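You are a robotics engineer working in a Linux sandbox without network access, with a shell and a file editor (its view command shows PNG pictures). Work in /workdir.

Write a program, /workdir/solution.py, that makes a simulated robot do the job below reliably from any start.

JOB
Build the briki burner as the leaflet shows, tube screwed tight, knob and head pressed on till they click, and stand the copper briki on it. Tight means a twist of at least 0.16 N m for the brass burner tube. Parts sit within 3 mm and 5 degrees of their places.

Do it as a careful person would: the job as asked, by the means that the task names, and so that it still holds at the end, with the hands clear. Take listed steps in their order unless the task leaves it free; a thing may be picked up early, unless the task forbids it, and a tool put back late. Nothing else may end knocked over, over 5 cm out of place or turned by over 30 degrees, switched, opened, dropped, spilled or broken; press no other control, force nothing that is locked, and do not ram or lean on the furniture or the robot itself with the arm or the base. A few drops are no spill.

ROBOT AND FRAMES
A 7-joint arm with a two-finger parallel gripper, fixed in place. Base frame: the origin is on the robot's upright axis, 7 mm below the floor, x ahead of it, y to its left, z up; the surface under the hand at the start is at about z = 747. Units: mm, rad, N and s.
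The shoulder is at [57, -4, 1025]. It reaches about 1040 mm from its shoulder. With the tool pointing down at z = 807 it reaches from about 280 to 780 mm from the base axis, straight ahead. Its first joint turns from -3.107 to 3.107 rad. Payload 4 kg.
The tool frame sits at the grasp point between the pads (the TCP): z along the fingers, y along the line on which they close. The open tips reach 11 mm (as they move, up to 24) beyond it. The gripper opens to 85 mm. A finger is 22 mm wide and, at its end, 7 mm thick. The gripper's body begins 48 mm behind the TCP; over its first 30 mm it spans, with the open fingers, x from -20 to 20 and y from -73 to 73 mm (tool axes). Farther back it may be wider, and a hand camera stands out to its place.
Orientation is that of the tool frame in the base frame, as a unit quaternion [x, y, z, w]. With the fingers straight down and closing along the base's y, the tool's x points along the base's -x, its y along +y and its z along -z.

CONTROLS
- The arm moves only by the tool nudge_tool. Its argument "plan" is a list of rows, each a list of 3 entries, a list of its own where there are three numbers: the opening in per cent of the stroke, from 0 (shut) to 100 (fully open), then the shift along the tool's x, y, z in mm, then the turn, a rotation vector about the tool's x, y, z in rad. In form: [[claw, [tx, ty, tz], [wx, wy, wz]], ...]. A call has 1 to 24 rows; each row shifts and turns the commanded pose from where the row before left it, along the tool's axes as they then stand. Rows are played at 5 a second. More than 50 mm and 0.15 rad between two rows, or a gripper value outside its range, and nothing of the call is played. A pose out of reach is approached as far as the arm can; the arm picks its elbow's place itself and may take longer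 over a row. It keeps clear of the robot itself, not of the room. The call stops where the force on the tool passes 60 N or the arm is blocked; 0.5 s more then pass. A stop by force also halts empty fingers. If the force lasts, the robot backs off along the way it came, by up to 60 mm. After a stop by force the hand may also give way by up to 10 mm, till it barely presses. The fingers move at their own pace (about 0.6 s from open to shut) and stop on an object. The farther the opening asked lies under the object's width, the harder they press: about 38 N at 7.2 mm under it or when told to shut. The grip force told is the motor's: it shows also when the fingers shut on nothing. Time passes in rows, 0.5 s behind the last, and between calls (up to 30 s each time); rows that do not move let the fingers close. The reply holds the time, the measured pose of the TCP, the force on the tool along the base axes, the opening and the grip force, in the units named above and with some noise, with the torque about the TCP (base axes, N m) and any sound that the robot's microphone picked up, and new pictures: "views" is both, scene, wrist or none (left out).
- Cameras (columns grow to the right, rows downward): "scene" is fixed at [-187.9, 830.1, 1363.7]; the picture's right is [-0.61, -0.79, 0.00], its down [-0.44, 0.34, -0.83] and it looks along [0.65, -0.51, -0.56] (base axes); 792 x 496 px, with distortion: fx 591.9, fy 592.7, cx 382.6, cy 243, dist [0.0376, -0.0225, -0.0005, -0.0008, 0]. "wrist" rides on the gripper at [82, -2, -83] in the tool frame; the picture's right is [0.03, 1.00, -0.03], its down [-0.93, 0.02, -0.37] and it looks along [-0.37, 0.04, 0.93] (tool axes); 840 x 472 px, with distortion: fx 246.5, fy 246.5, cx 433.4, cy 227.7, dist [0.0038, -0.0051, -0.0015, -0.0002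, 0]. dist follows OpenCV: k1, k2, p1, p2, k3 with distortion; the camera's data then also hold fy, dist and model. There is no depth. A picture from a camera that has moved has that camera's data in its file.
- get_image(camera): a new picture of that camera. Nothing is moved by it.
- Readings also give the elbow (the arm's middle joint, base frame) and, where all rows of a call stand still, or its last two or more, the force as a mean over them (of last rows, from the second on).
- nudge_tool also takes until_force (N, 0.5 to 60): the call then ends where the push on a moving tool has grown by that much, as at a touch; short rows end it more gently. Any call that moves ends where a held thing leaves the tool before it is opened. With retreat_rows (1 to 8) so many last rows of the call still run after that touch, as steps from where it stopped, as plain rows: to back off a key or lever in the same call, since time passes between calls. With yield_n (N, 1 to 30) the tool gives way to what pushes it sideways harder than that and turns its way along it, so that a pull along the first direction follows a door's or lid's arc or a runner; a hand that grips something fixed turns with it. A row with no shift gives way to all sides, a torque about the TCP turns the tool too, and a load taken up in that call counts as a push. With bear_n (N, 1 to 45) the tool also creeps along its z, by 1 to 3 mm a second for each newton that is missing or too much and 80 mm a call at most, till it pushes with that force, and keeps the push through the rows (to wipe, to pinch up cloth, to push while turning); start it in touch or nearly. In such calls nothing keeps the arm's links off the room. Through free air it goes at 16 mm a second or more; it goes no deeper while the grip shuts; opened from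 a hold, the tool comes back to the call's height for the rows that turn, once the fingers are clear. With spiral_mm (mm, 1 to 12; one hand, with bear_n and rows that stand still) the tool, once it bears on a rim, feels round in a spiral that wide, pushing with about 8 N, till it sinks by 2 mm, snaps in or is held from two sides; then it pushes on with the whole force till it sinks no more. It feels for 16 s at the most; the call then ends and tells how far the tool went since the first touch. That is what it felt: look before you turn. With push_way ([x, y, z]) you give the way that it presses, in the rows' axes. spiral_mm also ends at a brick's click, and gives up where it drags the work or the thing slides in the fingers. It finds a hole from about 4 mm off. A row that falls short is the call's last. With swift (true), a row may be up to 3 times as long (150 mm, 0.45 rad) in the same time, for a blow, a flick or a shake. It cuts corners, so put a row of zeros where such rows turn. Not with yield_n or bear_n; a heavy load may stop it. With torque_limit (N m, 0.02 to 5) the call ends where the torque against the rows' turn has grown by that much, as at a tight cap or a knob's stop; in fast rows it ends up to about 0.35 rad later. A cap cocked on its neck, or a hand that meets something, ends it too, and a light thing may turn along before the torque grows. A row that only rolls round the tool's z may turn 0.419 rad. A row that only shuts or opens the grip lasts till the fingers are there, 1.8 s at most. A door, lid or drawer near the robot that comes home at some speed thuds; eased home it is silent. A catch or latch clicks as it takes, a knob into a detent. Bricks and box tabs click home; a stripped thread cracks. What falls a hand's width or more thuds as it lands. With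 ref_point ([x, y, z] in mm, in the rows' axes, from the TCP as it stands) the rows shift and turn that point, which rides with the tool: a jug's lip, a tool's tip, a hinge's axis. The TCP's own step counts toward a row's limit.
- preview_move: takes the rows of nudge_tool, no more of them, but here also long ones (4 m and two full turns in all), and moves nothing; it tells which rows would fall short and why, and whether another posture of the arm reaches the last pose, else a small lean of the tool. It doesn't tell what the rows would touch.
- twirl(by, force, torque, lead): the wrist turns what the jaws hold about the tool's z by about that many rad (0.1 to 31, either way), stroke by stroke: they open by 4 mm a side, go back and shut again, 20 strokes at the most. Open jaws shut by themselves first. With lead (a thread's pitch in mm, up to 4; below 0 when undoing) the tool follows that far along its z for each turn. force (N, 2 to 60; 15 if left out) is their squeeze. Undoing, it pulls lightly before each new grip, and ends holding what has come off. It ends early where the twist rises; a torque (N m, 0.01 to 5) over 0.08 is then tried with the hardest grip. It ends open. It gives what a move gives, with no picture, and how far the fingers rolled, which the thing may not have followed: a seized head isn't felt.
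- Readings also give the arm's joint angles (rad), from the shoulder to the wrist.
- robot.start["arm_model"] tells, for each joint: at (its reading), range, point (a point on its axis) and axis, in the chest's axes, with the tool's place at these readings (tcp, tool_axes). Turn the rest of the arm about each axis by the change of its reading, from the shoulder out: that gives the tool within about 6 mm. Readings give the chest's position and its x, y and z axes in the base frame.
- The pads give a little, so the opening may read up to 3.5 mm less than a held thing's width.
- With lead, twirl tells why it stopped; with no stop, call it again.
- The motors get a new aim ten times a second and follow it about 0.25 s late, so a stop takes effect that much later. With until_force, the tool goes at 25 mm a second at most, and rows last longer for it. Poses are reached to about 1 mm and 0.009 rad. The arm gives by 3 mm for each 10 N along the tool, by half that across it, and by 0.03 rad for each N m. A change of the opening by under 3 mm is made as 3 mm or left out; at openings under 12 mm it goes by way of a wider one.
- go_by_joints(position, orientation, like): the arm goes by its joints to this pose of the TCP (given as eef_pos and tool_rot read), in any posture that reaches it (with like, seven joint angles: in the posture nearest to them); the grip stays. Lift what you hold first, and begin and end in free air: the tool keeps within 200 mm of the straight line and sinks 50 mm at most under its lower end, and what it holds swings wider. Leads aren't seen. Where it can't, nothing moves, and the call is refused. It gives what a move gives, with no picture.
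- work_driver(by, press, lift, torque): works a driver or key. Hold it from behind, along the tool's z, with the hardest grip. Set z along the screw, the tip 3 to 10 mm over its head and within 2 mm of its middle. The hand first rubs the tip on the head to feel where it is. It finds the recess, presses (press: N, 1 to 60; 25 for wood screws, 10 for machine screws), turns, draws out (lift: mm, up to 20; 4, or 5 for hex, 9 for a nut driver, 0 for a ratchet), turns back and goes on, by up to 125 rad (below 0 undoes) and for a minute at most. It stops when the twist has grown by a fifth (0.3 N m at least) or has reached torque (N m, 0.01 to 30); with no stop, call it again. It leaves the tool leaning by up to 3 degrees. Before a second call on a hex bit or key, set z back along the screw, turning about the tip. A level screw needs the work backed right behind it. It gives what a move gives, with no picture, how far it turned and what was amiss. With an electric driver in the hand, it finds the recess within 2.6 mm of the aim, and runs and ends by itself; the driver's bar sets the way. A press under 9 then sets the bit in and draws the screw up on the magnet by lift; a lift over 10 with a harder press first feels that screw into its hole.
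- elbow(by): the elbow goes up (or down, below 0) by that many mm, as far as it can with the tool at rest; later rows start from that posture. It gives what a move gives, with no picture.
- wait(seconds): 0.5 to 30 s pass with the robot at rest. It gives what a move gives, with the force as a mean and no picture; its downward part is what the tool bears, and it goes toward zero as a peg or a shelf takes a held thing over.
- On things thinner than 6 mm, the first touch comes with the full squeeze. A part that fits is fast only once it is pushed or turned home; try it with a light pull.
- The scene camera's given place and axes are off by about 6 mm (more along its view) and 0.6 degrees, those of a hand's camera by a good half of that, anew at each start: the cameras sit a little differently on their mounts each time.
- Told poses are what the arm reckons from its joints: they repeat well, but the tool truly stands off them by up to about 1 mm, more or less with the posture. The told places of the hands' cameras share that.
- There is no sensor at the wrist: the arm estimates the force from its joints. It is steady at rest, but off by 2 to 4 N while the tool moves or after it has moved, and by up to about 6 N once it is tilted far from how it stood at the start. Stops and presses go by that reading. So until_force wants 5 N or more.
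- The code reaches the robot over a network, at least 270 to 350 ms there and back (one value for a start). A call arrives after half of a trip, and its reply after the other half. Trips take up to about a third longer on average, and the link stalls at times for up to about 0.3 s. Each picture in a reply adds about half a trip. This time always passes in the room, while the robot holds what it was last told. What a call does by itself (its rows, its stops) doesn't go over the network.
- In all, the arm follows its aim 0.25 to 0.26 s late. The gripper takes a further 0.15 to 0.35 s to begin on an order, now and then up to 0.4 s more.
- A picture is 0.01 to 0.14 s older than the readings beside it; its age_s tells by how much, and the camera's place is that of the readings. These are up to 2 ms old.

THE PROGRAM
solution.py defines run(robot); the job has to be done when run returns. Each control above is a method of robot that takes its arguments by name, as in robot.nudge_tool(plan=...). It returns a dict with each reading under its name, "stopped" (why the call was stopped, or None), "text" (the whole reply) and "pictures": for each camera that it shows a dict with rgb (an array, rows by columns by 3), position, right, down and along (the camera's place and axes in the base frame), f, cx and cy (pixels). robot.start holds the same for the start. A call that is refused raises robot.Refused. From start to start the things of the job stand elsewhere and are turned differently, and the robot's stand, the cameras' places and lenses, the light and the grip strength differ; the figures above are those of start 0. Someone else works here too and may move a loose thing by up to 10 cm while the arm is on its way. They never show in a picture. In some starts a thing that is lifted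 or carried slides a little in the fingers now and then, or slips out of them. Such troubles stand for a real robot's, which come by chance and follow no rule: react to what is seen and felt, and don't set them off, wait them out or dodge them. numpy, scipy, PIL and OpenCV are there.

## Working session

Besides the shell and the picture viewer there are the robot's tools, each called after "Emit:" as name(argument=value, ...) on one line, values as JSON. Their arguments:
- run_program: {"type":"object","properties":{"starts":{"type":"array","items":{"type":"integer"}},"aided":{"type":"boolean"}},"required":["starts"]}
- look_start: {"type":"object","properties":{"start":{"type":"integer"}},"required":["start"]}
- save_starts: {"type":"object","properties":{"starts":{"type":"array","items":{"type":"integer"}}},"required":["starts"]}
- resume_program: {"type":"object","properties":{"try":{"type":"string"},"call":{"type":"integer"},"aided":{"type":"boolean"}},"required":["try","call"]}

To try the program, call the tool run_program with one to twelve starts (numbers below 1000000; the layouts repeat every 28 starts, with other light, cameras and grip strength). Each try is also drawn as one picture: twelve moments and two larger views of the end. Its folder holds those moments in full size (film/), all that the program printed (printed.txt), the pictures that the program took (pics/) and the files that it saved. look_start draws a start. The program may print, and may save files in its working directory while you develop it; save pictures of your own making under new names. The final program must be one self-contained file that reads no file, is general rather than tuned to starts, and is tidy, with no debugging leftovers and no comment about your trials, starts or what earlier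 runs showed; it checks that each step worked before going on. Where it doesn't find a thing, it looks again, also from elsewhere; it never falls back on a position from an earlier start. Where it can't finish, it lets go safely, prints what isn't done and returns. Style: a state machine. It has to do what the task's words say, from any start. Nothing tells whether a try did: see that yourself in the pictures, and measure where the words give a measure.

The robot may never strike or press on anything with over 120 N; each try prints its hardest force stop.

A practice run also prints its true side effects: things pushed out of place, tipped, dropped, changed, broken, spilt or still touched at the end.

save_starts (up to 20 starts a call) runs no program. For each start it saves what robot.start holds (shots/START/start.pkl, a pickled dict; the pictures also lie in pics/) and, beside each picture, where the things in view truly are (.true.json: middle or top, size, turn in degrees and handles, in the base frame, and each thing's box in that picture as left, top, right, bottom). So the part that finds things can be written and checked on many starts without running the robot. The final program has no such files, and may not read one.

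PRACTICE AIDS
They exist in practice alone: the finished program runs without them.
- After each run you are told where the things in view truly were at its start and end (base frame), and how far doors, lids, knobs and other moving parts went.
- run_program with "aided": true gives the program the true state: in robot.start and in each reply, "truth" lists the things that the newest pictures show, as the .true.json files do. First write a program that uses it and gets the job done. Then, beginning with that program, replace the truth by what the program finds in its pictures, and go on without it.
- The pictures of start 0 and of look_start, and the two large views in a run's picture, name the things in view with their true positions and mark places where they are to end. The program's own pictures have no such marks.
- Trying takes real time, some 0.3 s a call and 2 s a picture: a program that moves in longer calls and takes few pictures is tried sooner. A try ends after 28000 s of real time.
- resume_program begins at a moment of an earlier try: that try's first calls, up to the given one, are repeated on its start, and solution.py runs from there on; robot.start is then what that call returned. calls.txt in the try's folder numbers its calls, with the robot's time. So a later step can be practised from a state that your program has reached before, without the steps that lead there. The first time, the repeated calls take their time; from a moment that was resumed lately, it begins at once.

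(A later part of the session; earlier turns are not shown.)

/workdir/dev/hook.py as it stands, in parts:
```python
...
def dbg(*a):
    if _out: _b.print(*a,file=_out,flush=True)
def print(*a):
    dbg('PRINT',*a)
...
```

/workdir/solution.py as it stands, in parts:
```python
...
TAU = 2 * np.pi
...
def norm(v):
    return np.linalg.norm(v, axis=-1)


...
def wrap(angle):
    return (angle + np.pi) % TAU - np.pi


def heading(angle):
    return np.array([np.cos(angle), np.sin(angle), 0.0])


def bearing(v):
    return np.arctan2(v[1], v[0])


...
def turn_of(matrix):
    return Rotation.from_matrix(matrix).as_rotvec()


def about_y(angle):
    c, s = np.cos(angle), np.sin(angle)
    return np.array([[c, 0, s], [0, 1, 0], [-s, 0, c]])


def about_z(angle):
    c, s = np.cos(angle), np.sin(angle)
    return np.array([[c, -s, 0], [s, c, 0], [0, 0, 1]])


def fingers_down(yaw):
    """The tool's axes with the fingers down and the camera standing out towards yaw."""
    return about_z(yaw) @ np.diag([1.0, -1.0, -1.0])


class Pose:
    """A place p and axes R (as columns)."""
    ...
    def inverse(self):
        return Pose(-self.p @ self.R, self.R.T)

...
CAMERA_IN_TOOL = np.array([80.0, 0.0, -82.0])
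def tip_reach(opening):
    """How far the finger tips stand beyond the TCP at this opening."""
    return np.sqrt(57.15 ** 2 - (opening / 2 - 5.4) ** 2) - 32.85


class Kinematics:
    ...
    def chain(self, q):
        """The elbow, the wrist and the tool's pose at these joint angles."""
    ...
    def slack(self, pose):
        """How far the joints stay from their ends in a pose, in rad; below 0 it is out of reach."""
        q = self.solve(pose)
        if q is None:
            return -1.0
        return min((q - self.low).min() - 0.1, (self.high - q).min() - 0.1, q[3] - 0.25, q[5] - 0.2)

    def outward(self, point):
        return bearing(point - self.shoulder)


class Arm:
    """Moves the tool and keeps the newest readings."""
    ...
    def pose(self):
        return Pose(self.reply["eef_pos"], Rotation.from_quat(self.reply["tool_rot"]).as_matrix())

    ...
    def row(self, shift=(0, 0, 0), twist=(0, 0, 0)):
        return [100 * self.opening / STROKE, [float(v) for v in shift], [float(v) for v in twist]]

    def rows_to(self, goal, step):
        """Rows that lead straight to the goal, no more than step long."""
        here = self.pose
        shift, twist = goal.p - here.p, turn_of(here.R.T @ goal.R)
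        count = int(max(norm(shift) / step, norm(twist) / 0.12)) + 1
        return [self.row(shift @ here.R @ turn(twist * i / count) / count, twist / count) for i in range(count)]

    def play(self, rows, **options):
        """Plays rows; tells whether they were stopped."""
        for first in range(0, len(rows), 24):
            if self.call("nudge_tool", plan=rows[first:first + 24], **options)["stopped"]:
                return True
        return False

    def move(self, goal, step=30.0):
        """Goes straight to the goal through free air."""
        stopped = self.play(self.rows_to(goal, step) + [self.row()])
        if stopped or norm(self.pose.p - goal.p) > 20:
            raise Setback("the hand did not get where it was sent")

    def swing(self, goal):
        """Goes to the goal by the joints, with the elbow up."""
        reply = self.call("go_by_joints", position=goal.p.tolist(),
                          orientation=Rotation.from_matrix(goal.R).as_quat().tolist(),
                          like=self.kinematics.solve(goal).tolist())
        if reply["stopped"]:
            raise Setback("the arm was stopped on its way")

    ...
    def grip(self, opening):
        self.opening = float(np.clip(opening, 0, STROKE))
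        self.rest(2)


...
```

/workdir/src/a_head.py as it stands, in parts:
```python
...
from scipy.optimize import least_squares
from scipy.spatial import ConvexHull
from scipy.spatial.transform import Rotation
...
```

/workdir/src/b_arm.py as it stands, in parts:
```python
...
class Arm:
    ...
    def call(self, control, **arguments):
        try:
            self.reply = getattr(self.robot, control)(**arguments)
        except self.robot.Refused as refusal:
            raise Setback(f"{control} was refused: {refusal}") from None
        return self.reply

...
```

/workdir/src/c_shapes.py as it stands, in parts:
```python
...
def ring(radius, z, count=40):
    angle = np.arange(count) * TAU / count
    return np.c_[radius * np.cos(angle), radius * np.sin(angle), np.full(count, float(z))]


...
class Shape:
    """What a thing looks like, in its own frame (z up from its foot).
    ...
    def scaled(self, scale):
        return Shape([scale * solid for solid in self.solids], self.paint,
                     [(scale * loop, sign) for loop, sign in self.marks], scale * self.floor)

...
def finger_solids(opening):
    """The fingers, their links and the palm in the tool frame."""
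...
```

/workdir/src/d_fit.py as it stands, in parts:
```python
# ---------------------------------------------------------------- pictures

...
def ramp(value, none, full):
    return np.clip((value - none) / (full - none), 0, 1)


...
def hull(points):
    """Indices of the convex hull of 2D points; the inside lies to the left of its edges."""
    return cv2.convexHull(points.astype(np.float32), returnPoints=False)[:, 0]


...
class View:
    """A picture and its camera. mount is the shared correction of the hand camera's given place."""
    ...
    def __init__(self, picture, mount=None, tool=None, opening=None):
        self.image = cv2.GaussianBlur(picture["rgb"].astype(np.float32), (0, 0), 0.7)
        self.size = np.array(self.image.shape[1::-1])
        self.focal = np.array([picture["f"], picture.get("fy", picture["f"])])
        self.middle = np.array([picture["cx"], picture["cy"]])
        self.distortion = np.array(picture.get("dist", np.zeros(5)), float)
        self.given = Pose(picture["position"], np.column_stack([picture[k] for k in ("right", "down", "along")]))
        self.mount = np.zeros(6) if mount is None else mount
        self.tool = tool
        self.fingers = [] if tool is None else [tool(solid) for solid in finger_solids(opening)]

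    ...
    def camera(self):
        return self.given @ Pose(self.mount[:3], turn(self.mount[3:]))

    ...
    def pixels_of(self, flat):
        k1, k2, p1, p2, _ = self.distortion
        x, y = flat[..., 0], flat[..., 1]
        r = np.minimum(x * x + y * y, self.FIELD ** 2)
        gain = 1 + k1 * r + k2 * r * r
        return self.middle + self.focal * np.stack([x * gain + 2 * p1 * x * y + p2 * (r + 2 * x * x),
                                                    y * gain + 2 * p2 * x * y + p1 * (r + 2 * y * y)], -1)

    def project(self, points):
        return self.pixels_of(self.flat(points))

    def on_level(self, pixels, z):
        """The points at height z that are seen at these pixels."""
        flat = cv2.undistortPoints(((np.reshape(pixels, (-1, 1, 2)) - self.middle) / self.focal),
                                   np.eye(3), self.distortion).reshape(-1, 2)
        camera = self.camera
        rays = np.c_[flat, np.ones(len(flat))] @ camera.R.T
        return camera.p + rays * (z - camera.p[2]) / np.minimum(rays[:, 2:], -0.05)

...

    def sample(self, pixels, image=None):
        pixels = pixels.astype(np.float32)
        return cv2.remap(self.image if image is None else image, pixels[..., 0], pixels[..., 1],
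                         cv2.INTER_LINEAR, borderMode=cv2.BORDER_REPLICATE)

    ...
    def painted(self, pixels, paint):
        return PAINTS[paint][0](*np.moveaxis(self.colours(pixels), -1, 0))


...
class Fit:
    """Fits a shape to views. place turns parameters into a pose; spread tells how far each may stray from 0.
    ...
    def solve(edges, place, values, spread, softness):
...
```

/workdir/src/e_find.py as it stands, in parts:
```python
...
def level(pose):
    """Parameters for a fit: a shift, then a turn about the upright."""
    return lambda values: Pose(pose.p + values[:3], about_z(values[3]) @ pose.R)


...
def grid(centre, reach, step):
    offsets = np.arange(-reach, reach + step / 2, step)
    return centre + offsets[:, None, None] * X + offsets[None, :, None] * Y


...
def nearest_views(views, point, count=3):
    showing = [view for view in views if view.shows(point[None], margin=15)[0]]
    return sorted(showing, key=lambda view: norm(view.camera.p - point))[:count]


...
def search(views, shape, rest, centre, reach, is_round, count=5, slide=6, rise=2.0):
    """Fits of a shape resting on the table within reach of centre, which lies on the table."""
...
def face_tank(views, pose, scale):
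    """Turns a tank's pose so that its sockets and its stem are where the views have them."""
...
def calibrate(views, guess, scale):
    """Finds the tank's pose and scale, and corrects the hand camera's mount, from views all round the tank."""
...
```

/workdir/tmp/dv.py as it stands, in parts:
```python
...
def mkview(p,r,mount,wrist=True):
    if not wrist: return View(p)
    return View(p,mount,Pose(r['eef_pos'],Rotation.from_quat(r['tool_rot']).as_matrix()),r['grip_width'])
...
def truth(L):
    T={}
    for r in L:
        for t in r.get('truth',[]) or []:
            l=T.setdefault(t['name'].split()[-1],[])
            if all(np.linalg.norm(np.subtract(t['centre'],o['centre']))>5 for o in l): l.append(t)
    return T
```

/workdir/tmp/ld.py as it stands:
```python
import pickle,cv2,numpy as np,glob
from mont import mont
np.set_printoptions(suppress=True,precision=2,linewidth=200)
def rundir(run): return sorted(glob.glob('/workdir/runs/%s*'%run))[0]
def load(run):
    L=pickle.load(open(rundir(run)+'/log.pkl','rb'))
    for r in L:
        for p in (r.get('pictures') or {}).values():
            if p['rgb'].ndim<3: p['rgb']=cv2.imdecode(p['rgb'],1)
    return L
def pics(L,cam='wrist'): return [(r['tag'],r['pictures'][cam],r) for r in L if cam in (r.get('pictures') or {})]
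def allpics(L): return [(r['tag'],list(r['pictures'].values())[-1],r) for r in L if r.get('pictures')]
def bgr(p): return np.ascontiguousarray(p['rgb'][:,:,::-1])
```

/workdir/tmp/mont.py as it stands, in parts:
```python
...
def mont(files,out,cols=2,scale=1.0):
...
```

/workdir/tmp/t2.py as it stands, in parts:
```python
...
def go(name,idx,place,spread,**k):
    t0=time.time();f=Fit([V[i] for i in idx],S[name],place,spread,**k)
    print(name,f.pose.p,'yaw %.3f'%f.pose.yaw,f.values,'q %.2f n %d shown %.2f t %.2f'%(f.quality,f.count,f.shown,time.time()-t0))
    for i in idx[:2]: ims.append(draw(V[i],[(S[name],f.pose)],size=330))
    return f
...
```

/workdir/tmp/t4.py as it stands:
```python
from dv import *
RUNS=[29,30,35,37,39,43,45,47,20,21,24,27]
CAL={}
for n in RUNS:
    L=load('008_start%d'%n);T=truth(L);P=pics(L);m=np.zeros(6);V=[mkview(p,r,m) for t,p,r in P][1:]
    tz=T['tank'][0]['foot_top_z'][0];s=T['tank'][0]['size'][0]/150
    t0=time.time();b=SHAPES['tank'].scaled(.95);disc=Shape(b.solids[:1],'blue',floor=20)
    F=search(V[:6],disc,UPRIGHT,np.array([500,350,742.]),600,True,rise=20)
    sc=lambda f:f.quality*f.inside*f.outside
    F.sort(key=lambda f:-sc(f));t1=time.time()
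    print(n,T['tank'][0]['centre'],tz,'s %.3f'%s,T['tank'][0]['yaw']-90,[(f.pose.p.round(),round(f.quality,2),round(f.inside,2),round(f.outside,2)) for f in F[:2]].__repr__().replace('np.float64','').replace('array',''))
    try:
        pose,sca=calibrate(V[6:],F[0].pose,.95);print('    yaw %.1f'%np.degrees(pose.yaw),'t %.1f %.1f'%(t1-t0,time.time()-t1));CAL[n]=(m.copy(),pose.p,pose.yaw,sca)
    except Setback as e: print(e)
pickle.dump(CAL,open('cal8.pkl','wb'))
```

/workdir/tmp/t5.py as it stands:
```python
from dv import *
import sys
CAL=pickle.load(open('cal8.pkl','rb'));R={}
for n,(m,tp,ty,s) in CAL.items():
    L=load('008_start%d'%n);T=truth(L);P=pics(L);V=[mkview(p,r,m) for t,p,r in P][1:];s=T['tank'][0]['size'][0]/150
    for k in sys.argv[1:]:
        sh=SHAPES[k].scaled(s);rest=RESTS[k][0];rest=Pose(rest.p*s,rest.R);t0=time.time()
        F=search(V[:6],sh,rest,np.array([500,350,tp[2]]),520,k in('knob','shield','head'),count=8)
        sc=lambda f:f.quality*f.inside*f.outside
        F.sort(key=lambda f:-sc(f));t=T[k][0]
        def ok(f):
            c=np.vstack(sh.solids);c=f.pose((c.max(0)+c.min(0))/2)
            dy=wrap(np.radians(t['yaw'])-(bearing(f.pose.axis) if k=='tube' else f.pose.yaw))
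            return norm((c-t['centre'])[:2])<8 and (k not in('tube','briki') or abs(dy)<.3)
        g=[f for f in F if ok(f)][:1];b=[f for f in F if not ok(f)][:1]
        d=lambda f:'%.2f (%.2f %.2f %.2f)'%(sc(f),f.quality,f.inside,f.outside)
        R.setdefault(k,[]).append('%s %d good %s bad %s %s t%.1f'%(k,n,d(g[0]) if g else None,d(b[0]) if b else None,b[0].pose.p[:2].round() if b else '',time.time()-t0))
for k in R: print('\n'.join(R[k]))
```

```bash
cd /workdir
cat > build.sh <<'EOF'
#!/bin/sh
# ./build.sh            final;  ./build.sh dev [extra.py]   with hook
cd /workdir
if [ "$1" = dev ]; then shift; cat src/*.py "$@" dev/hook.py > solution.py
else cat src/*.py | grep -v '^ *dbg(' > solution.py; fi
python3 -m py_compile solution.py && wc -l solution.py
EOF
chmod +x build.sh
cat > dev/x.py <<'EOF'
def aim(target,yaw,tilt,dist):
    R=fingers_down(yaw)@about_y(tilt)
    return Pose(target-R@(CAMERA_IN_TOOL+dist*about_y(-0.3)[:,2]),R)
class E:
    def __init__(s,robot):
        s.r=robot;s.a=Arm(robot);s.K=s.a.kinematics;s.m=np.zeros(6);s.tz=742;s.P={}
    def look(s):
        return View(s.r.get_image(camera='wrist')['pictures']['wrist'],s.m,s.a.pose,s.a.width)
    def err(s,g): return (g.p-s.a.pose.p),turn_of(g.R@s.a.pose.R.T)*1000
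    def settle(s,g,n=3):
        for i in range(n):
            s.a.move(g);e=s.err(g);dbg('   err',*e)
            if norm(e[0])<.2 and norm(e[1])<3: break
    def travel(s,g,z=None):
        a=s.a;h=a.pose;z=z or max(h.p[2],g.p[2],s.tz+190)
        q0,q1=s.K.solve(h),s.K.solve(g);p0=np.r_[h.p[:2],z];p1=np.r_[g.p[:2],z]
        n=int(max(norm(p1-p0)/30,abs(q1-q0).sum()/.13))+1
        path=[Pose(p,h.R) for p in np.linspace(h.p,p0,int(norm(p0-h.p)/30)+2)]+[Pose(p0+(p1-p0)*t,s.K.chain(q0+(q1-q0)*t)[2].R) for t in np.arange(1,n+1)/n]
        a.play([a.row((b.p-c.p)@c.R,turn_of(c.R.T@b.R)) for c,b in zip(path,path[1:])]);dbg('   travel err',*s.err(path[-1]))
        a.move(g)
    def setup(s):
        a,K=s.a,s.K;V=[]
        for az,r in ((20,560),(50,560)):
            az=np.radians(az);p=K.shoulder+heading(az)*r;p[2]=745
            a.swing(aim(p,az,0.4,440));V.append(s.look())
        b=SHAPES['tank'].scaled(.95);disc=Shape(b.solids[:1],'blue',floor=20);sc=lambda f:f.quality*f.inside*f.outside
        f=max(search(V,disc,UPRIGHT,np.array([500,350,742.]),600,True,rise=20),key=sc)
        c=f.pose.p.copy();c[2]=812;az=K.outward(c);C=[]
        for y,tl,d,side in ((0,.3,260,0),(0,.7,190,80),(2,0,190,0),(0,0.1,170,-80),(-2,0,190,0)):
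            g=aim(c,az+y,tl,d)+side*heading(az+np.pi/2)
            if K.slack(g)>0: s.travel(g,z=max(g.p[2],a.pose.p[2]));C.append(s.look())
        s.tank,s.s=calibrate(C,f.pose,.95);s.tz=s.tank.p[2];s.S={k:v.scaled(s.s) for k,v in SHAPES.items()}
        s.V=V+C
    def find(s,k,V,c=None,reach=450,ri=0):
        rest=RESTS[k][ri];rest=Pose(rest.p*s.s,rest.R);c=np.r_[[550,300] if c is None else c[:2],s.tz]
        f=max(search(V,s.S[k],rest,c,reach,k in('knob','shield','head') or ri==1),key=lambda f:f.quality*f.inside*f.outside)
        dbg('found',k,f.pose.p,'%.2f %.2f %.2f'%(f.quality,f.inside,f.outside));return f.pose
    def locate(s,k,h=20,ri=0,p=None):
        p=p or s.find(k,s.V)
        for i in range(3):
            c=np.r_[p.p[:2],s.tz+h];az=s.K.outward(c);s.travel(aim(c,az,.2,230));v=s.look()
            q=s.find(k,[v],c,150,ri);d=norm(q.p-p.p);p=q
            if d<25: break
        s.v=v;return p
    def refit_tank(s,screens=(),extra=()):
        v=s.look();f=Fit([v,*extra],s.S['sockets'],level(s.tank),(5,5,.3,.05),slide=5,screens=lambda p:screens)
        if f.quality<.5:
            disc=Shape(s.S['tank'].solids[:1],'blue',floor=20)
            g=max(search([v],disc,UPRIGHT,s.tank.p,150,True),key=lambda f:f.quality*f.inside*f.outside)
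            f=Fit([v],s.S['sockets'],level(face_tank([v],Pose(np.r_[g.pose.p[:2],s.tz]),s.s)),(5,5,.3,.05),slide=5,screens=lambda p:screens)
        dbg('tank',f.pose.p,'%.4f'%f.pose.yaw,'q %.2f n %d'%(f.quality,f.count));s.tank=f.pose
    def feel(s,d,F=8,step=2.5):
        a=s.a;st=a.play(a.rows_to(a.pose+-d*Z,step),until_force=F);dbg('feel',st,'z-table %.1f'%(a.pose.p[2]-s.tz));return st
    def pick(s,k,p,w,tipz,yaw=None,extra=16):
        a=s.a;yaw=s.K.outward(p.p) if yaw is None else yaw;a.opening=min(85,w+extra)
        G=lambda p:Pose(np.r_[p.p[:2],s.tz+tipz+tip_reach(w)],fingers_down(yaw))
        top=np.vstack(s.S[k].solids[:2 if k=='briki' else 9])[:,2].max()
        s.settle(G(p)+(top-tipz+15)*Z,1);v=s.look();f=Fit([v],s.S[k],level(p),(5,5,.3,0),slide=8);dbg('fit',k,f.pose.p,f.quality);p=Pose(np.r_[f.pose.p[:2],s.tz],f.pose.R)
        s.settle(G(p));a.grip(0);s.held=a.pose.inverse()@p;dbg('held',s.held.p,a.width);s.look();a.move(a.pose+60*Z);s.inhand(k)
    def inhand(s,k):
        v=s.look();f=Fit([v],s.S[k],lambda x:s.a.pose@Pose([x[0],x[3],x[1]],about_y(x[2]))@s.held,(3,3,.05,.5),slide=5);dbg('inhand',k,f.values,'q %.2f n %d'%(f.quality,f.count))
    def over(s,k,seat,z):
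        a=s.a
        for i,h in enumerate((70,25,4)):
            t=s.tank(np.r_[seat[:2],z]*s.s);R=fingers_down(s.K.outward(s.tank.p));g=Pose(t-R@(s.held.p*[1,0,1]),R)+h*Z
            if i==0: s.travel(g)
            else: s.settle(g,1 if i==1 else 3)
            if i<2: s.refit_tank(s.S[k].at(a.pose@s.held))
    def away(s,w):
        a=s.a;a.grip(w);a.move(a.pose+50*Z);s.refit_tank()
EOF
cat > dev/e4.py <<'EOF'
def run(robot):
    e=E(robot);e.setup();a=e.a;s=e.s
    p=e.locate('knob');e.pick('knob',p,27*s,6)
    e.over('knob',STEM,STEM_TOP);e.feel(25);dbg('knob foot',((a.pose@e.held).p[2]-e.tz)/s)
    for F in (15,30,45):
        a.rest(6,bear_n=F);dbg('knob foot',((a.pose@e.held).p[2]-e.tz)/s)
        if 'click' in a.reply['text']: break
    dbg({k:v for k,v in a.reply.items() if k not in('truth','text')})
    e.inhand('knob');e.away(40)
    # tube
    p=e.locate('tube',12);d=bearing(p.axis);dbg('tube dir rel outward',wrap(d-e.K.outward(p.p)))
    tip=p([0,0,26*s]);tip[2]=e.tz+9.5
    R=fingers_down(d)@about_y(-np.radians(30))
    R2=fingers_down(d+np.pi)@about_y(np.radians(40))
    R=R2
    g=Pose(tip-R[:,2]*tip_reach(21),R);dbg('slack',e.K.slack(g))
    a.opening=42;e.travel(g+-60*g.axis);v=e.look();f=Fit([v,e.v],e.S['tube'],level(p),(5,5,1,.1));dbg(f.values,f.quality);g=f.pose@p.inverse()@g;p=f.pose
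    e.settle(g);a.grip(0);e.held=a.pose.inverse()@p;e.look();a.move(a.pose+80*Z);e.inhand('tube')
    best=None
    for y in np.arange(0,TAU,.2):
        q=Pose(np.r_[tip[:2],e.tz],about_z(y))@e.held.inverse();c=min(e.K.slack(q),.4)-.2*abs(wrap(y-d))
        if best is None or c>best[0]: best=(c,q)
    q=best[1];dbg('stand',q.p,q.R,e.K.solve(q))
    robot.get_image(camera='scene')
EOF
./build.sh dev dev/x.py dev/e4.py; cd tmp; python3 - <<'EOF'
import json,glob,numpy as np
for n in range(28):
    T={}
    for f in glob.glob('/workdir/shots/%d/pics/*.true.json'%n)+glob.glob('/workdir/shots/%d/*.true.json'%n):
        j=json.load(open(f));j=j if isinstance(j,list) else j.get('things',j)
        for t in j: T[t['name'].split()[-1]]=t
    t=T.get('tube')
    if t:
        c=t['centre'];az=np.degrees(np.arctan2(c[1],c[0]-60));print(n,'r %.0f az %.0f tipdir-outward %.0f'%(np.hypot(c[0]-60,c[1]),az,(t['yaw']-az+180)%360-180),end=' | ')
EOF
```

```text
856 solution.py
0 r 611 az 62 tipdir-outward 79 | 1 r 699 az 38 tipdir-outward -134 | 2 r 504 az 34 tipdir-outward -175 | 3 r 475 az 58 tipdir-outward 155 | 4 r 480 az 34 tipdir-outward 124 | 5 r 492 az 26 tipdir-outward 39 | 6 r 785 az 35 tipdir-outward 95 | 7 r 606 az 34 tipdir-outward -84 | 8 r 491 az 60 tipdir-outward -13 | 9 r 633 az 31 tipdir-outward 97 | 10 r 480 az 44 tipdir-outward 162 | 11 r 806 az 16 tipdir-outward 118 | 12 r 490 az 68 tipdir-outward -130 | 13 r 501 az 62 tipdir-outward 94 | 14 r 470 az 29 tipdir-outward -134 | 15 r 550 az 57 tipdir-outward -27 | 16 r 678 az 55 tipdir-outward 31 | 17 r 623 az 50 tipdir-outward -94 | 18 r 491 az 60 tipdir-outward -160 | 19 r 758 az 55 tipdir-outward -6 | 20 r 745 az 66 tipdir-outward 5 | 21 r 606 az 64 tipdir-outward -103 | 22 r 558 az 34 tipdir-outward -96 | 23 r 618 az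 59 tipdir-outward 33 | 24 r 564 az 55 tipdir-outward -15 | 25 r 482 az 57 tipdir-outward 103 | 26 r 595 az 47 tipdir-outward -145 | 27 r 525 az 71 tipdir-outward 132 | 
```

```bash
cd /workdir && cat > dev/e4.py <<'EOF'
def run(robot):
    e=E(robot);e.setup();a=e.a;s=e.s
    foot=lambda k:dbg(k,'foot',((a.pose@e.held).p[2]-e.tz)/s)
    def press(k):
        for F in (15,30,45):
            a.rest(8,bear_n=F);foot(k)
            if 'click' in a.reply['text']: break
        dbg({k:v for k,v in a.reply.items() if k not in('truth','text')})
        e.inhand(k)
    p=e.locate('knob');e.pick('knob',p,27*s,6)
    e.over('knob',STEM,STEM_TOP);e.feel(25);foot('knob');press('knob');e.away(40)
    # tube
    p=e.locate('tube',12);d=bearing(p.axis)
    tip=p([0,0,22*s]);tip[2]=e.tz+11.5
    R=fingers_down(d+np.pi)@about_y(np.radians(53))
    g=Pose(tip-R[:,2]*tip_reach(21),R);dbg('slack',e.K.slack(g))
    a.opening=42;e.travel(g+60*Z);v=e.look();f=Fit([v,e.v],e.S['tube'],level(p),(5,5,1,.1));dbg(f.values,f.quality);g=f.pose@p.inverse()@g;p=f.pose
    e.settle(g);a.grip(0);e.held=a.pose.inverse()@p;e.look();a.move(a.pose+80*Z);e.inhand('tube')
    best=None
    for y in np.arange(0,TAU,.2):
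        q=Pose(np.r_[tip[:2]-25,e.tz],about_z(y))@e.held.inverse();c=min(e.K.slack(q),.4)-.2*abs(wrap(bearing(-q.axis)-d-.3))
        if best is None or c>best[0]: best=(c,q)
    q=best[1];dbg('stand',q.p,q.R,e.K.solve(q))
    e.travel(q+40*Z);e.inhand('tube');e.settle(q+6*Z,2);e.feel(10,6,1.5);foot('tube');e.look();a.grip(45);a.move(a.pose+70*Z)
    p=e.locate('tube',40,1,q@e.held);e.pick('tube',p,21*s,22*s,extra=24)
    e.over('tube',0*Z,STUD_TOP);e.feel(25);foot('tube');a.rest(8,bear_n=10);foot('tube');e.look()
    for i in range(3):
        a.call('twirl',by=20,force=20,torque=.25,lead=1.5);foot('tube');dbg(a.reply['wrist_torque'],a.reply['stopped'])
        if a.reply['stopped']: break
    dbg({k:v for k,v in a.reply.items() if k not in('truth','text')})
    e.away(45)
    p=e.locate('shield');e.pick('shield',p,80.4*s,3)
    e.over('shield',0*Z,BOSS_TOP+TUBE_LENGTH);e.feel(25,6);foot('shield');e.look();e.away(85)
    p=e.locate('head',p=e.find('head',e.V,np.array([537,74]),150));e.pick('head',p,35*s,6)
    e.over('head',0*Z,BOSS_TOP+TUBE_LENGTH);e.feel(25);foot('head');press('head');e.away(45)
    robot.get_image(camera='scene')
EOF
sed -i 's/s.tz+190)/s.tz+220)/' dev/x.py; ./build.sh dev dev/x.py dev/e4.py
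```

```text
868 solution.py
```

Emit:
run_program(starts=[30], aided=true)

```text
start 30: the program crashed; ended at 89 s after 36 calls; force stops 0; side effects: burner knob is still touched; picture: runs/009_start30/film.png
truly, at the start (base frame, mm): blue burner tank middle [579.0, 355.0, 775.0], turned -37.0 degrees; steel wind shield middle [407.0, 479.0, 748.0], turned 59.0 degrees; black pot support middle [554.0, 181.0, 791.0], turned -59.0 degrees; black pot support middle [587.0, 201.0, 791.0], turned -59.0 degrees; black pot support middle [620.0, 220.0, 791.0], turned -59.0 degrees; copper briki middle [730.0, 119.0, 790.0], turned -145.0 degrees; black valve knob middle [671.0, 412.0, 750.0], turned 73.0 degrees; brass burner tube middle [479.0, 280.0, 752.0], turned -141.0 degrees; brass burner head middle [537.0, 74.0, 750.0], turned -81.0 degrees; tumbler middle [350.0, 334.0, 786.0], turned 144.0 degrees; brass thumb nut middle [191.0, 541.0, 750.0], turned -85.0 degrees; blue trough lid middle [371.0, 574.0, 755.0], turned 40.0 degrees
truly, at the end (base frame, mm): blue burner tank middle [579.0, 355.0, 775.0], turned -37.0 degrees; steel wind shield middle [407.0, 479.0, 748.0], turned 59.0 degrees; black pot support middle [554.0, 181.0, 791.0], turned -59.0 degrees; black pot support middle [587.0, 201.0, 791.0], turned -59.0 degrees; black pot support middle [620.0, 220.0, 791.0], turned -59.0 degrees; copper briki middle [730.0, 119.0, 790.0], turned -145.0 degrees; black valve knob middle [670.0, 412.0, 769.0], turned 73.0 degrees; brass burner tube middle [479.0, 280.0, 752.0], turned -141.0 degrees; brass burner head middle [537.0, 74.0, 750.0], turned -81.0 degrees; briki burner leaflet middle [777.0, 557.0, 877.0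], turned -47.0 degrees; small parts block middle [595.0, 187.0, 753.0], turned -59.0 degrees; tumbler middle [350.0, 334.0, 786.0], turned 144.0 degrees; blue trough lid middle [371.0, 574.0, 755.0], turned 40.0 degrees; tumbler middle [957.0, 206.0, 786.0], turned 81.0 degrees; batter sieve middle [324.0, 629.0, 752.0], turned 40.0 degrees
Traceback (most recent call last):
  File "solution.py", line 863, in run
    try: _run(_Spy(robot))
         ~~~~^^^^^^^^^^^^^
  File "solution.py", line 803, in run
    p=e.locate('knob');e.pick('knob',p,27*s,6)
                       ~~~~~~^^^^^^^^^^^^^^^^^
  File "solution.py", line 782, in pick
    s.settle(G(p));a.grip(0);s.held=a.pose.inverse()@p;dbg('held',s.held.p,a.width);s.look();a.move(a.pose+60*Z);s.inhand(k)
                                                                                             ~~~~~~^^^^^^^^^^^^^
  File "solution.py", line 219, in move
    raise Setback("the hand did not get where it was sent")
<run_path>.Setback: the hand did not get where it was sent
```

```bash
cd /workdir && cut -c1-200 runs/009_start30/out.txt; cd tmp; python3 -c "
from dv import *
P=pics(load('009'));mont([bgr(p) for t,p,r in P[-3:]]+[sorted(glob.glob('/workdir/runs/009*/film/*'))[-1]],'a.jpg',2,.8)"
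```

```text
  #1 swing<setup  t7 [505.2, 162.2, 1076.2] F [-1.1, 3.5, -2.5] w 85.2 q3 0.01
  pic 1 look<setup
  #2 swing<setup  t10 [364.8, 363.2, 1075.9] F [-1.6, 2.5, -2.2] w 85.2 q3 -0.06
  pic 2 look<setup
  #3 travel<setup  t13 [536.7, 323.1, 1076.8] F [-2.8, -1.2, -0.3] w 85.2 q3 0.10
   travel err [-0.7   0.77 -0.9 ] [-0.72  2.21  0.1 ]
  #4 move<travel<setup  t15 [535.1, 324.0, 969.6] F [-2.7, 1.1, 1.8] w 85.2 q3 0.08
  pic 3 look<setup
  #5 travel<setup  t21 [504.9, 346.0, 969.1] F [-2.7, 0.9, -0.9] w 85.2 q3 0.63
  #6 travel<setup  t27 [472.3, 368.0, 969.6] F [-1.6, 0.3, -1.6] w 85.2 q3 0.72
  #7 travel<setup  t29 [466.1, 373.2, 969.3] F [-2.4, -1.7, -1.4] w 85.2 q3 0.10
   travel err [-0.03 -0.15  0.3 ] [ 1.2   1.49 -4.99]
  #8 move<travel<setup  t31 [465.2, 372.6, 872.7] F [-1.8, 0.0, 0.4] w 85.2 q3 0.67
  pic 4 look<setup
  #9 travel<setup  t37 [502.9, 363.9, 911.7] F [-1.1, 0.6, -0.2] w 85.2 q3 1.18
  #10 travel<setup  t42 [543.5, 354.5, 913.0] F [-0.4, 1.1, -1.7] w 85.2 q3 0.57
  #11 travel<setup  t48 [584.5, 345.2, 912.4] F [-2.2, 0.3, -2.2] w 85.2 q3 0.01
  #12 travel<setup  t51 [599.8, 341.7, 912.0] F [0.0, -1.0, -1.6] w 85.2 q3 -0.21
   travel err [-0.24 -0.82 -0.49] [-6.32 -0.31 -5.68]
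  #13 move<travel<setup  t52 [599.1, 340.9, 911.2] F [-0.4, -0.2, 0.8] w 85.2 q3 -0.21
  pic 5 look<setup
  #14 travel<setup  t58 [593.4, 266.3, 912.5] F [-1.8, 0.8, -0.6] w 85.2 q3 0.22
   travel err [-0.36 -0.39 -1.3 ] [-2.52 -0.23 -2.46]
  #15 move<travel<setup  t59 [593.5, 265.3, 888.4] F [-0.5, -0.9, 0.3] w 85.2 q3 0.21
  pic 6 look<setup
  #16 travel<setup  t65 [577.7, 364.3, 910.5] F [-0.7, -0.5, 1.5] w 85.2 q3 0.64
  #17 travel<setup  t66 [576.0, 376.6, 910.5] F [-0.2, -0.7, -0.7] w 85.2 q3 0.68
   travel err [-0.84  0.14  1.01] [ 5.88 -2.34  2.55]
  #18 move<travel<setup  t68 [574.4, 376.8, 911.9] F [-1.6, -0.7, -1.5] w 85.2 q3 0.68
  pic 7 look<setup
calib 5 [1. 1. 1. 1. 1.] [-1.68  0.77  3.43] [ 5.04 -0.03  0.29] [578.66 355.16 740.91] 0.9105859649905075
found knob [670.29 412.08 741.28] 0.91 0.76 0.89
  #19 travel<locate  t75 [638.2, 390.4, 961.2] F [-1.2, -0.7, -0.6] w 85.2 q3 0.31
   travel err [-0.36 -0.23 -0.29] [0.04 1.22 0.08]
  #20 move<travel<locate  t77 [637.3, 390.8, 893.5] F [-1.8, -1.1, 1.8] w 85.2 q3 0.29
  pic 8 look<locate
found knob [672.15 411.48 739.96] 0.60 0.96 0.96
  #21 move<settle<pick  t80 [670.0, 408.6, 802.0] F [1.0, 0.3, 0.4] w 40.0 q3 0.32
      | out of reach, approached as far as the arm can: row 4 (row 4: joint 4 at its end (1 is at the shoulder); short by 6.0 mm and 0.017 rad)
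   err [ 2.15  2.88 -3.99] [-9.24  9.73  1.43]
  pic 9 look<pick
fit knob [670.28 411.95 740.13] 0.5348837209302325
  #22 move<settle<pick  t82 [668.3, 411.5, 771.0] F [-1.0, -1.5, -0.2] w 40.0 q3 0.40
   err [ 1.98  0.45 -0.2 ] [-4.99  2.66  1.43]
  #23 move<settle<pick  t83 [668.3, 411.5, 771.1] F [-1.0, -1.5, -0.1] w 40.0 q3 0.40
      | out of reach, approached as far as the arm can: row 1 (row 1: joint 4 at its end (1 is at the shoulder); short by 3.0 mm and 0.017 rad)
   err [ 1.98  0.45 -0.3 ] [-4.99  2.66  1.43]
  #24 move<settle<pick  t84 [669.1, 411.1, 770.5] F [-1.1, -0.5, -1.4] w 40.0 q3 0.40
   err [1.18 0.85 0.3 ] [-5.57  4.57 -0.48]
  #25 rest<grip<pick  t86 [668.9, 411.4, 770.7] F [-1.5, 0.2, -2.5] w 24.5 q3 0.40
held [ 1.24  0.19 29.8 ] 24.5
  pic 10 look<pick
  #26 move<pick  t89 [668.2, 411.0, 790.6] F [-2.1, -0.9, -2.3] w 24.5 q3 0.48
      | out of reach, approached as far as the arm can: row 2 (row 2: joint 4 at its end (1 is at the shoulder); short by 20.0 mm and 0.0 rad)
Traceback (most recent call last):
  File "solution.py", line 863, in run
    try: _run(_Spy(robot))
         ~~~~^^^^^^^^^^^^^
  File "solution.py", line 803, in run
    p=e.locate('knob');e.pick('knob',p,27*s,6)
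                       ~~~~~~^^^^^^^^^^^^^^^^^
  File "solution.py", line 782, in pick
    s.settle(G(p));a.grip(0);s.held=a.pose.inverse()@p;dbg('held',s.held.p,a.width);s.look();a.move(a.pose+60*Z);s.inhand(k)
                                                                                             ~~~~~~^^^^^^^^^^^^^
  File "solution.py", line 219, in move
    raise Setback("the hand did not get where it was sent")
<run_path>.Setback: the hand did not get where it was sent
```

View /workdir/tmp/a.jpg

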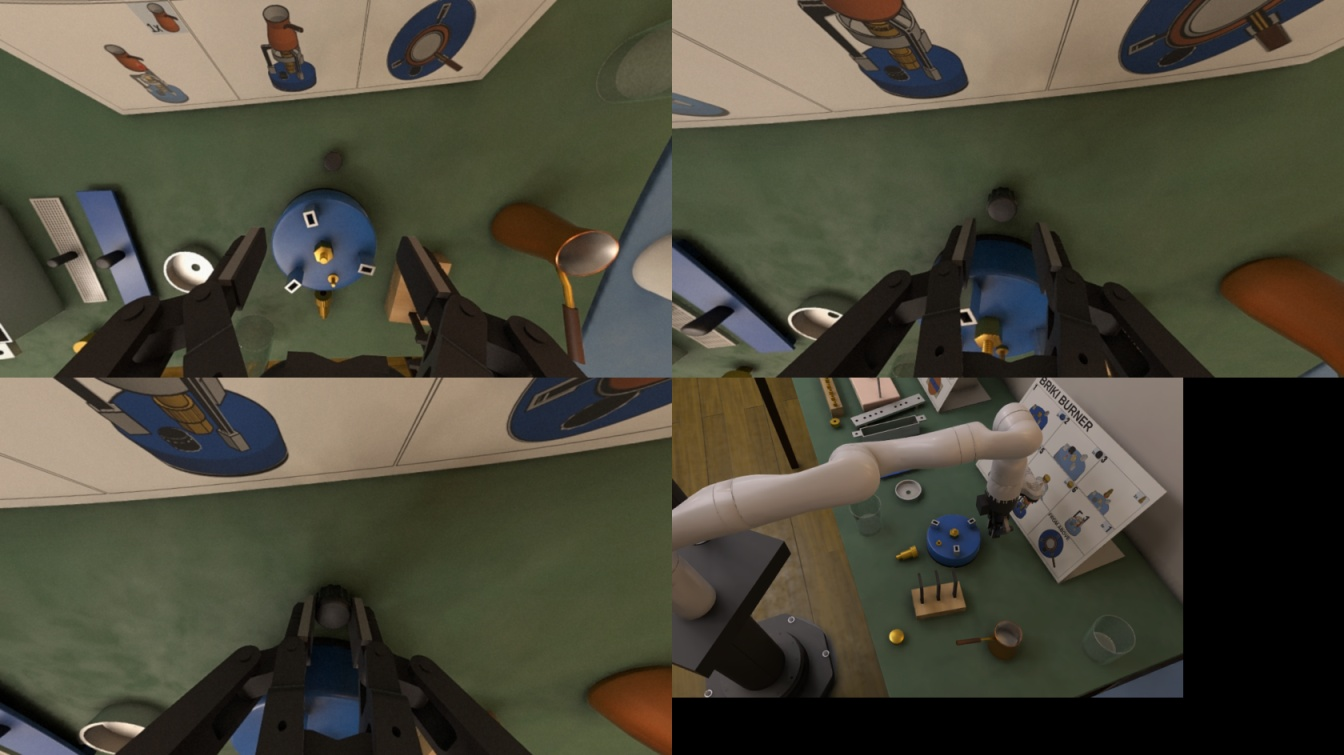

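```bash
cd /workdir/tmp; cat > lay.py <<'EOF'
import json,glob,numpy as np
def layout(n):
    T={}
    for f in glob.glob('/workdir/shots/%d/pics/*.true.json'%n)+glob.glob('/workdir/shots/%d/*.true.json'%n):
        j=json.load(open(f));j=j if isinstance(j,list) else j.get('things',j)
        for t in j:
            l=T.setdefault(t['name'].split()[-1],[])
            if all(np.linalg.norm(np.subtract(t['centre'],o['centre']))>5 for o in l): l.append(t)
    return T
if __name__=='__main__':
  for n in range(28):
    T=layout(n);r=lambda t:np.hypot(t['centre'][0]-60,t['centre'][1]);rel=lambda t:(t['yaw']-np.degrees(np.arctan2(t['centre'][1],t['centre'][0]-60))+180)%360-180
    print(n,' '.join('%s %.0f'%(k[:2],r(T[k][0])) for k in('tank','knob','head','shield','briki') if k in T),'sup',[(round(r(t)),round(rel(t))) for t in T.get('support',[])][::2],'brel',round(rel(T['briki'][0])),'leaf',T['leaflet'][0]['centre'][:2],T['leaflet'][0]['yaw'])
EOF
python3 lay.py; python3 -c "
from dv import *
L=load('009');print(np.array(L[0]['arm_model']['range']).T);print(L[-1]['joint angles'])"
```

```text
[[-3.05 -2.2  -3.05  0.03 -3.05 -2.04 -3.05]
 [ 3.05  2.2   3.05  2.53  3.05  2.04  3.05]]
[0.604, 1.449, 0.476, 0.033, -0.468, 1.655, 0.003]Traceback (most recent call last):
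  File "/workdir/tmp/lay.py", line 13, in <module>
    print(n,' '.join('%s %.0f'%(k[:2],r(T[k][0])) for k in('tank','knob','head','shield','briki') if k in T),'sup',[(round(r(t)),round(rel(t))) for t in T.get('support',[])][::2],'brel',round(rel(T['briki'][0])),'leaf',T['leaflet'][0]['centre'][:2],T['leaflet'][0]['yaw'])
                                                                                                                                                                                                                           ~^^^^^^^^^^^
KeyError: 'leaflet'
```

```bash
cd /workdir/tmp; sed -i "s/,'leaf',T\['leaflet'\]\[0\]\['centre'\]\[:2\],T\['leaflet'\]\[0\]\['yaw'\]//" lay.py; python3 lay.py
```

```text
0 ta 618 kn 432 he 667 sh 515 br 426 sup [(582, -62), (659, -66)] brel -153
1 ta 563 kn 679 he 516 sh 739 br 845 sup [(601, -24), (635, -30)] brel -119
2 ta 629 kn 737 he 483 sh 591 br 680 sup [(526, -79), (602, -80)] brel -155
3 ta 424 kn 545 he 710 sh 644 br 513 sup [(659, 147), (617, 153)] brel 16
4 ta 628 kn 550 he 508 sh 680 br 609 sup [(632, -124), (697, -120)] brel 176
5 ta 590 kn 451 he 411 sh 460 br 715 sup [(505, -64), (578, -67)] brel -85
6 ta 643 kn 493 he 493 sh 594 br 769 sup [(564, -54), (633, -59)] brel -67
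7 ta 446 kn 649 he 404 sh 618 br 527 sup [(647, -128), (713, -124)] brel 176
8 ta 631 kn 615 he 445 sh 366 br 676 sup [(390, -64), (461, -68)] brel -17
9 ta 450 kn 521 he 566 sh 412 br 734 sup [(569, -69), (641, -71)] brel 31
10 ta 594 kn 701 he 409 sh 615 br 713 sup [(499, -62), (566, -65)] brel 139
11 ta 653 kn 542 he 545 sh 675 br 738 sup [(563, -80), (642, -81)] brel 125
12 ta 596 kn 559 he 522 sh 628 br 589 sup [(702, -151), (742, -146)] brel 13
13 ta 477 kn 603 he 687 sh 676 br 547 sup [(707, -112), (784, -110)] brel -160
14 ta 509 kn 455 he 382 sh 661 br 649 sup [(737, 69), (666, 66)] brel -172
15 ta 635 kn 461 he 649 sh 698 br 723 sup [(521, -42), (578, -48)] brel 31
16 ta 586 kn 710 he 521 sh 761 br 756 sup [(571, -34), (618, -40)] brel 90
17 ta 593 kn 750 he 506 sh 497 br 801 sup [(627, -44), (686, -49)] brel -40
18 ta 631 kn 621 he 519 sh 443 br 645 sup [(428, -68), (509, -71)] brel -43
19 ta 572 kn 557 he 637 sh 846 br 750 sup [(592, -110), (666, -108)] brel -95
20 ta 674 kn 540 he 418 sh 670 br 734 sup [(466, -55), (538, -60)] brel -56
21 ta 628 kn 468 he 668 sh 455 br 656 sup [(417, -69), (497, -72)] brel 90
22 ta 436 kn 658 he 477 sh 633 br 698 sup [(547, -51), (615, -56)] brel 124
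23 ta 605 kn 481 he 464 sh 509 br 528 sup [(704, 166), (688, 173)] brel 37
24 ta 620 kn 498 he 373 sh 419 br 564 sup [(712, 32), (672, 26)] brel 12
25 ta 663 kn 491 he 609 sh 504 br 501 sup [(716, 19), (693, 13)] brel -146
26 ta 454 kn 481 he 673 sh 600 br 728 sup [(499, -80), (581, -81)] brel -47
27 ta 568 kn 462 he 367 sh 668 br 571 sup [(719, 21), (695, 16)] brel 27
```

```bash
cd /workdir && python3 - <<'EOF'
s=open('src/d_fit.py').read()
a=s.index('    def on_level(');b=s.index('    def sample(')
s=s[:a]+'''    def uncovered(self, solids, margin):
        """A mask of the pixels that these solids leave free."""
        mask = np.ones(self.image.shape[:2], np.uint8)
        for solid in solids:
            flat = self.flat(solid)
            outline = [self.pixels_of(flat[hull(flat)]).astype(np.int32)]
            cv2.fillPoly(mask, outline, 0)
            cv2.polylines(mask, outline, True, 0, 2 * margin)
        return mask

    def shows(self, points, screens=()):
        """Which points are in the picture and not covered by the fingers or by the screens."""
        flat = self.flat(points)
        pixels = self.pixels_of(flat)
        inside = (norm(flat) < self.FIELD) & ((pixels > 4) & (pixels < self.size - 5)).all(-1)
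        index = np.where(inside[..., None], pixels, 0).astype(int)
        mask = self.beside_fingers & self.uncovered(screens, 3) if len(screens) else self.beside_fingers
        return inside & (mask[index[..., 1], index[..., 0]] > 0)

'''+s[b:]
s=s.replace('''        self.fingers = [] if tool is None else [tool(solid) for solid in finger_solids(opening)]''','''        self.beside_fingers = self.uncovered([tool(solid) for solid in finger_solids(opening)] if tool else [], 3)''')
open('src/d_fit.py','w').write(s)
s=open('src/e_find.py').read()
s=s.replace("view.shows(point[None], margin=15)[0]","view.shows(point + ring(15, 0, 6)).all()")
s+='''def filled(mask):
    """The convex hull of a mask."""
    whole = np.zeros(mask.shape, np.uint8)
    if mask.any():
        cv2.fillConvexPoly(whole, cv2.convexHull(cv2.findNonZero(mask.astype(np.uint8))), 1)
    return whole > 0


def largest(mask):
    labels, _ = ndimage.label(mask)
    return mask & (labels == np.argmax(np.bincount(labels.ravel(), mask.ravel())))


class Clutter:
    """Heights of everything on the work table and its neighbour that is no part of the job."""

    CELL, TALL = 5.0, 300.0
    GLASS_RADIUS, GLASS_HEIGHT = 39.0, 92.0

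    def __init__(self, views, centre, known):
        self.cells = grid(centre, 750, self.CELL)
        pixels = [view.project(self.cells) for view in views]
        shown = [view.shows(self.cells) for view in views]
        green, blue = ([ndimage.binary_opening(seen & (view.painted(at, paint) > 0.5))
                        for view, at, seen in zip(views, pixels, shown)] for paint in ("table", "blue"))
        self.table = filled(largest(np.any(green, 0)))
        neighbour = filled(largest(np.any(blue, 0) & ~self.table))
        bare = [g & self.table | b & neighbour for g, b in zip(green, blue)]
        taken = np.any([view.shows(self.cells, known) for view in views], 0) & ~np.any(bare, 0)
        wide = ndimage.distance_transform_edt(ndimage.distance_transform_edt(taken) < 15) < 18
        limit = np.where(wide, 40 + 1.7 * self.CELL * ndimage.distance_transform_edt(taken), self.TALL)
        taken = ndimage.binary_opening(taken & (self.table | neighbour), np.ones((4, 4)))
        self.heights = taken * np.minimum(self.carved(views, bare), limit)
        for glass in self.glasses(views, centre, known):
            self.heights[norm((self.cells - glass)[..., :2]) < self.GLASS_RADIUS + 4] = self.GLASS_HEIGHT + 4
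        lowest = ndimage.minimum_filter(self.heights, 3)
        walls = [self.cells[(lowest <= z) & (self.heights > z)] + z * Z for z in np.arange(0, self.TALL, 10)]
        self.tree = cKDTree(np.vstack([*walls, (self.cells + self.heights[..., None] * Z)[self.heights > 0]]))

    def carved(self, views, bare):
        """For each cell, the least height at which some view sees bare table behind it."""
        heights = np.full(self.table.shape, self.TALL)
        for view, mask in zip(views, bare):
            eye = view.camera.p - self.cells[0, 0]
            for z in np.arange(20, min(self.TALL, 0.8 * eye[2]), 10):
                gain = eye[2] / (eye[2] - z)
                behind = ndimage.affine_transform(mask, np.eye(2) * gain, eye[:2] / self.CELL * (1 - gain), order=0)
                heights[behind] = np.minimum(heights[behind], z + 10)
        return heights

    def glasses(self, views, centre, known):
        """Drinking glasses hide no table; they are found by the thin bright line of the rim."""
        step = 2.0
        points = grid(centre + self.GLASS_HEIGHT * Z, 600, step)
        rim = (abs(norm(grid(np.zeros(3), 44, step)) - self.GLASS_RADIUS) < 1.5).astype(np.float32)
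        total = weight = 0
        for view in views:
            red = np.log(view.image[..., 0] + 8)
            line = ramp(cv2.morphologyEx(red, cv2.MORPH_TOPHAT, np.ones((5, 5))), 0.03, 0.08)
            shown = view.shows(points, known).astype(np.float32)
            total = total + shown * view.sample(view.project(points), line)
            weight = weight + shown
        score = cv2.filter2D(total, -1, rim) / (cv2.filter2D(weight, -1, rim) + 0.5 * rim.sum())
        self.score = score, points
        return points[(score == ndimage.maximum_filter(score, 31)) & (score > 0.42)]

    def on_table(self, point, margin):
        index = np.rint((point + ring(margin, 0, 8) - self.cells[0, 0])[:, :2] / self.CELL).astype(int)
        return self.table[tuple(np.clip(index, 0, len(self.table) - 1).T)].all()


'''
open('src/e_find.py','w').write(s)
EOF
sed -i 's/import ConvexHull/import ConvexHull, cKDTree/' src/a_head.py
cd tmp; cat >> dv.py <<'EOF'
def true_poses(T,tz=None):
    s=T['tank'][0]['size'][0]/150;tz=tz or T['tank'][0]['foot_top_z'][0];out=[]
    for k in ('tank','knob','head','shield','tube','block','briki','support'):
        for t in T.get(k,[]):
            y=np.radians(t['yaw']);R=about_z(y-(np.pi/2 if k=='tank' else 0))@about_y({'tube':np.radians(98.3),'support':SLOT_LEAN}.get(k,0))
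            c=np.vstack(SHAPES[k].solids)*s;c=(c.max(0)+c.min(0))/2;p=np.array(t['centre'])-R@c
            if k not in('tube','support'): p[2]=tz
            out.append((k,Pose(p,R)))
    return out,s
EOF
cat > t6.py <<'EOF'
from dv import *
CAL=pickle.load(open('cal8.pkl','rb'));ims=[]
for n,(m,tp,ty,s) in CAL.items():
    L=load('008_start%d'%n);T=truth(L);P=pics(L);V=[mkview(p,r,m) for t,p,r in P][1:]
    TP,s=true_poses(T);known=[x for k,p in TP for x in SHAPES[k].scaled(s).at(p)]
    t0=time.time();C=Clutter(V[:7],np.array([550,330,tp[2]]),known);dt=time.time()-t0
    im=cv2.applyColorMap((C.heights/300*255).astype(np.uint8),cv2.COLORMAP_TURBO);im[(C.heights==0)&C.table]=(40,70,40)
    im=cv2.resize(im,None,fx=1.5,fy=1.5,interpolation=cv2.INTER_NEAREST);u=lambda p:tuple(((np.array(p)-C.cells[0,0])[1::-1]/5*1.5).astype(int).tolist())
    for k in T:
        for t in T[k]:
            if k in('tumbler','mill','roll','tank','briki','shield','leaflet'): cv2.putText(im,k[:2],u(t['centre']),0,.4,(255,255,255))
    sc,pts=C.score;pk=(sc==ndimage.maximum_filter(sc,31))&(sc>.2);o=np.argsort(-sc[pk]);G=[t['centre'] for t in T.get('tumbler',[])]
    r=[(round(float(a),2),any(norm((p-g)[:2])<10 for g in G),p[:2].astype(int).tolist()) for a,p in zip(sc[pk][o],pts[pk][o])]
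    print(n,'%.1f'%dt,[(t['centre'][:2],t['size'][0],t['size'][2]) for t in T.get('tumbler',[])],'good',[x[0] for x in r if x[1]],'bad',[(x[0],x[2]) for x in r if not x[1]][:2])
    ims.append(im[30:400])
mont(ims,'a.jpg',4)
EOF
python3 t6.py
```

```text
29 0.9 [([896.0, 60.0], 80.0, 92.0)] good [0.34] bad [(0.46, [504, 846]), (0.22, [546, -168])]
30 0.8 [([350.0, 334.0], 80.0, 92.0), ([957.0, 206.0], 80.0, 92.0)] good [0.63, 0.49] bad [(0.33, [-4, 228]), (0.21, [836, 456])]
35 0.8 [([443.0, 730.0], 80.0, 92.0)] good [0.6] bad [(0.32, [0, 218]), (0.31, [616, 826])]
37 0.8 [([845.0, -139.0], 80.0, 92.0), ([523.0, 632.0], 80.0, 92.0)] good [0.42, 0.22] bad [(0.33, [10, 226]), (0.22, [-6, 298])]
39 0.8 [] good [] bad [(0.3, [2, 222])]
43 0.8 [] good [] bad [(0.46, [994, 100]), (0.22, [914, 368])]
45 0.8 [([810.0, 83.0], 80.0, 92.0)] good [0.58] bad [(0.33, [-50, 260]), (0.32, [662, -270])]
47 0.8 [([752.0, 377.0], 80.0, 92.0)] good [0.61] bad [(0.28, [600, -220]), (0.22, [534, -108])]
20 0.8 [([656.0, 119.0], 80.0, 92.0)] good [0.31] bad [(0.28, [588, -260]), (0.24, [0, 222])]
21 0.8 [([200.0, 500.0], 80.0, 92.0)] good [0.24] bad [(0.42, [452, -260]), (0.24, [-4, 222])]
24 0.8 [] good [] bad [(0.33, [2, 220]), (0.22, [252, 852])]
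27 0.8 [] good [] bad [(0.41, [492, -262]), (0.22, [718, 530])]
```

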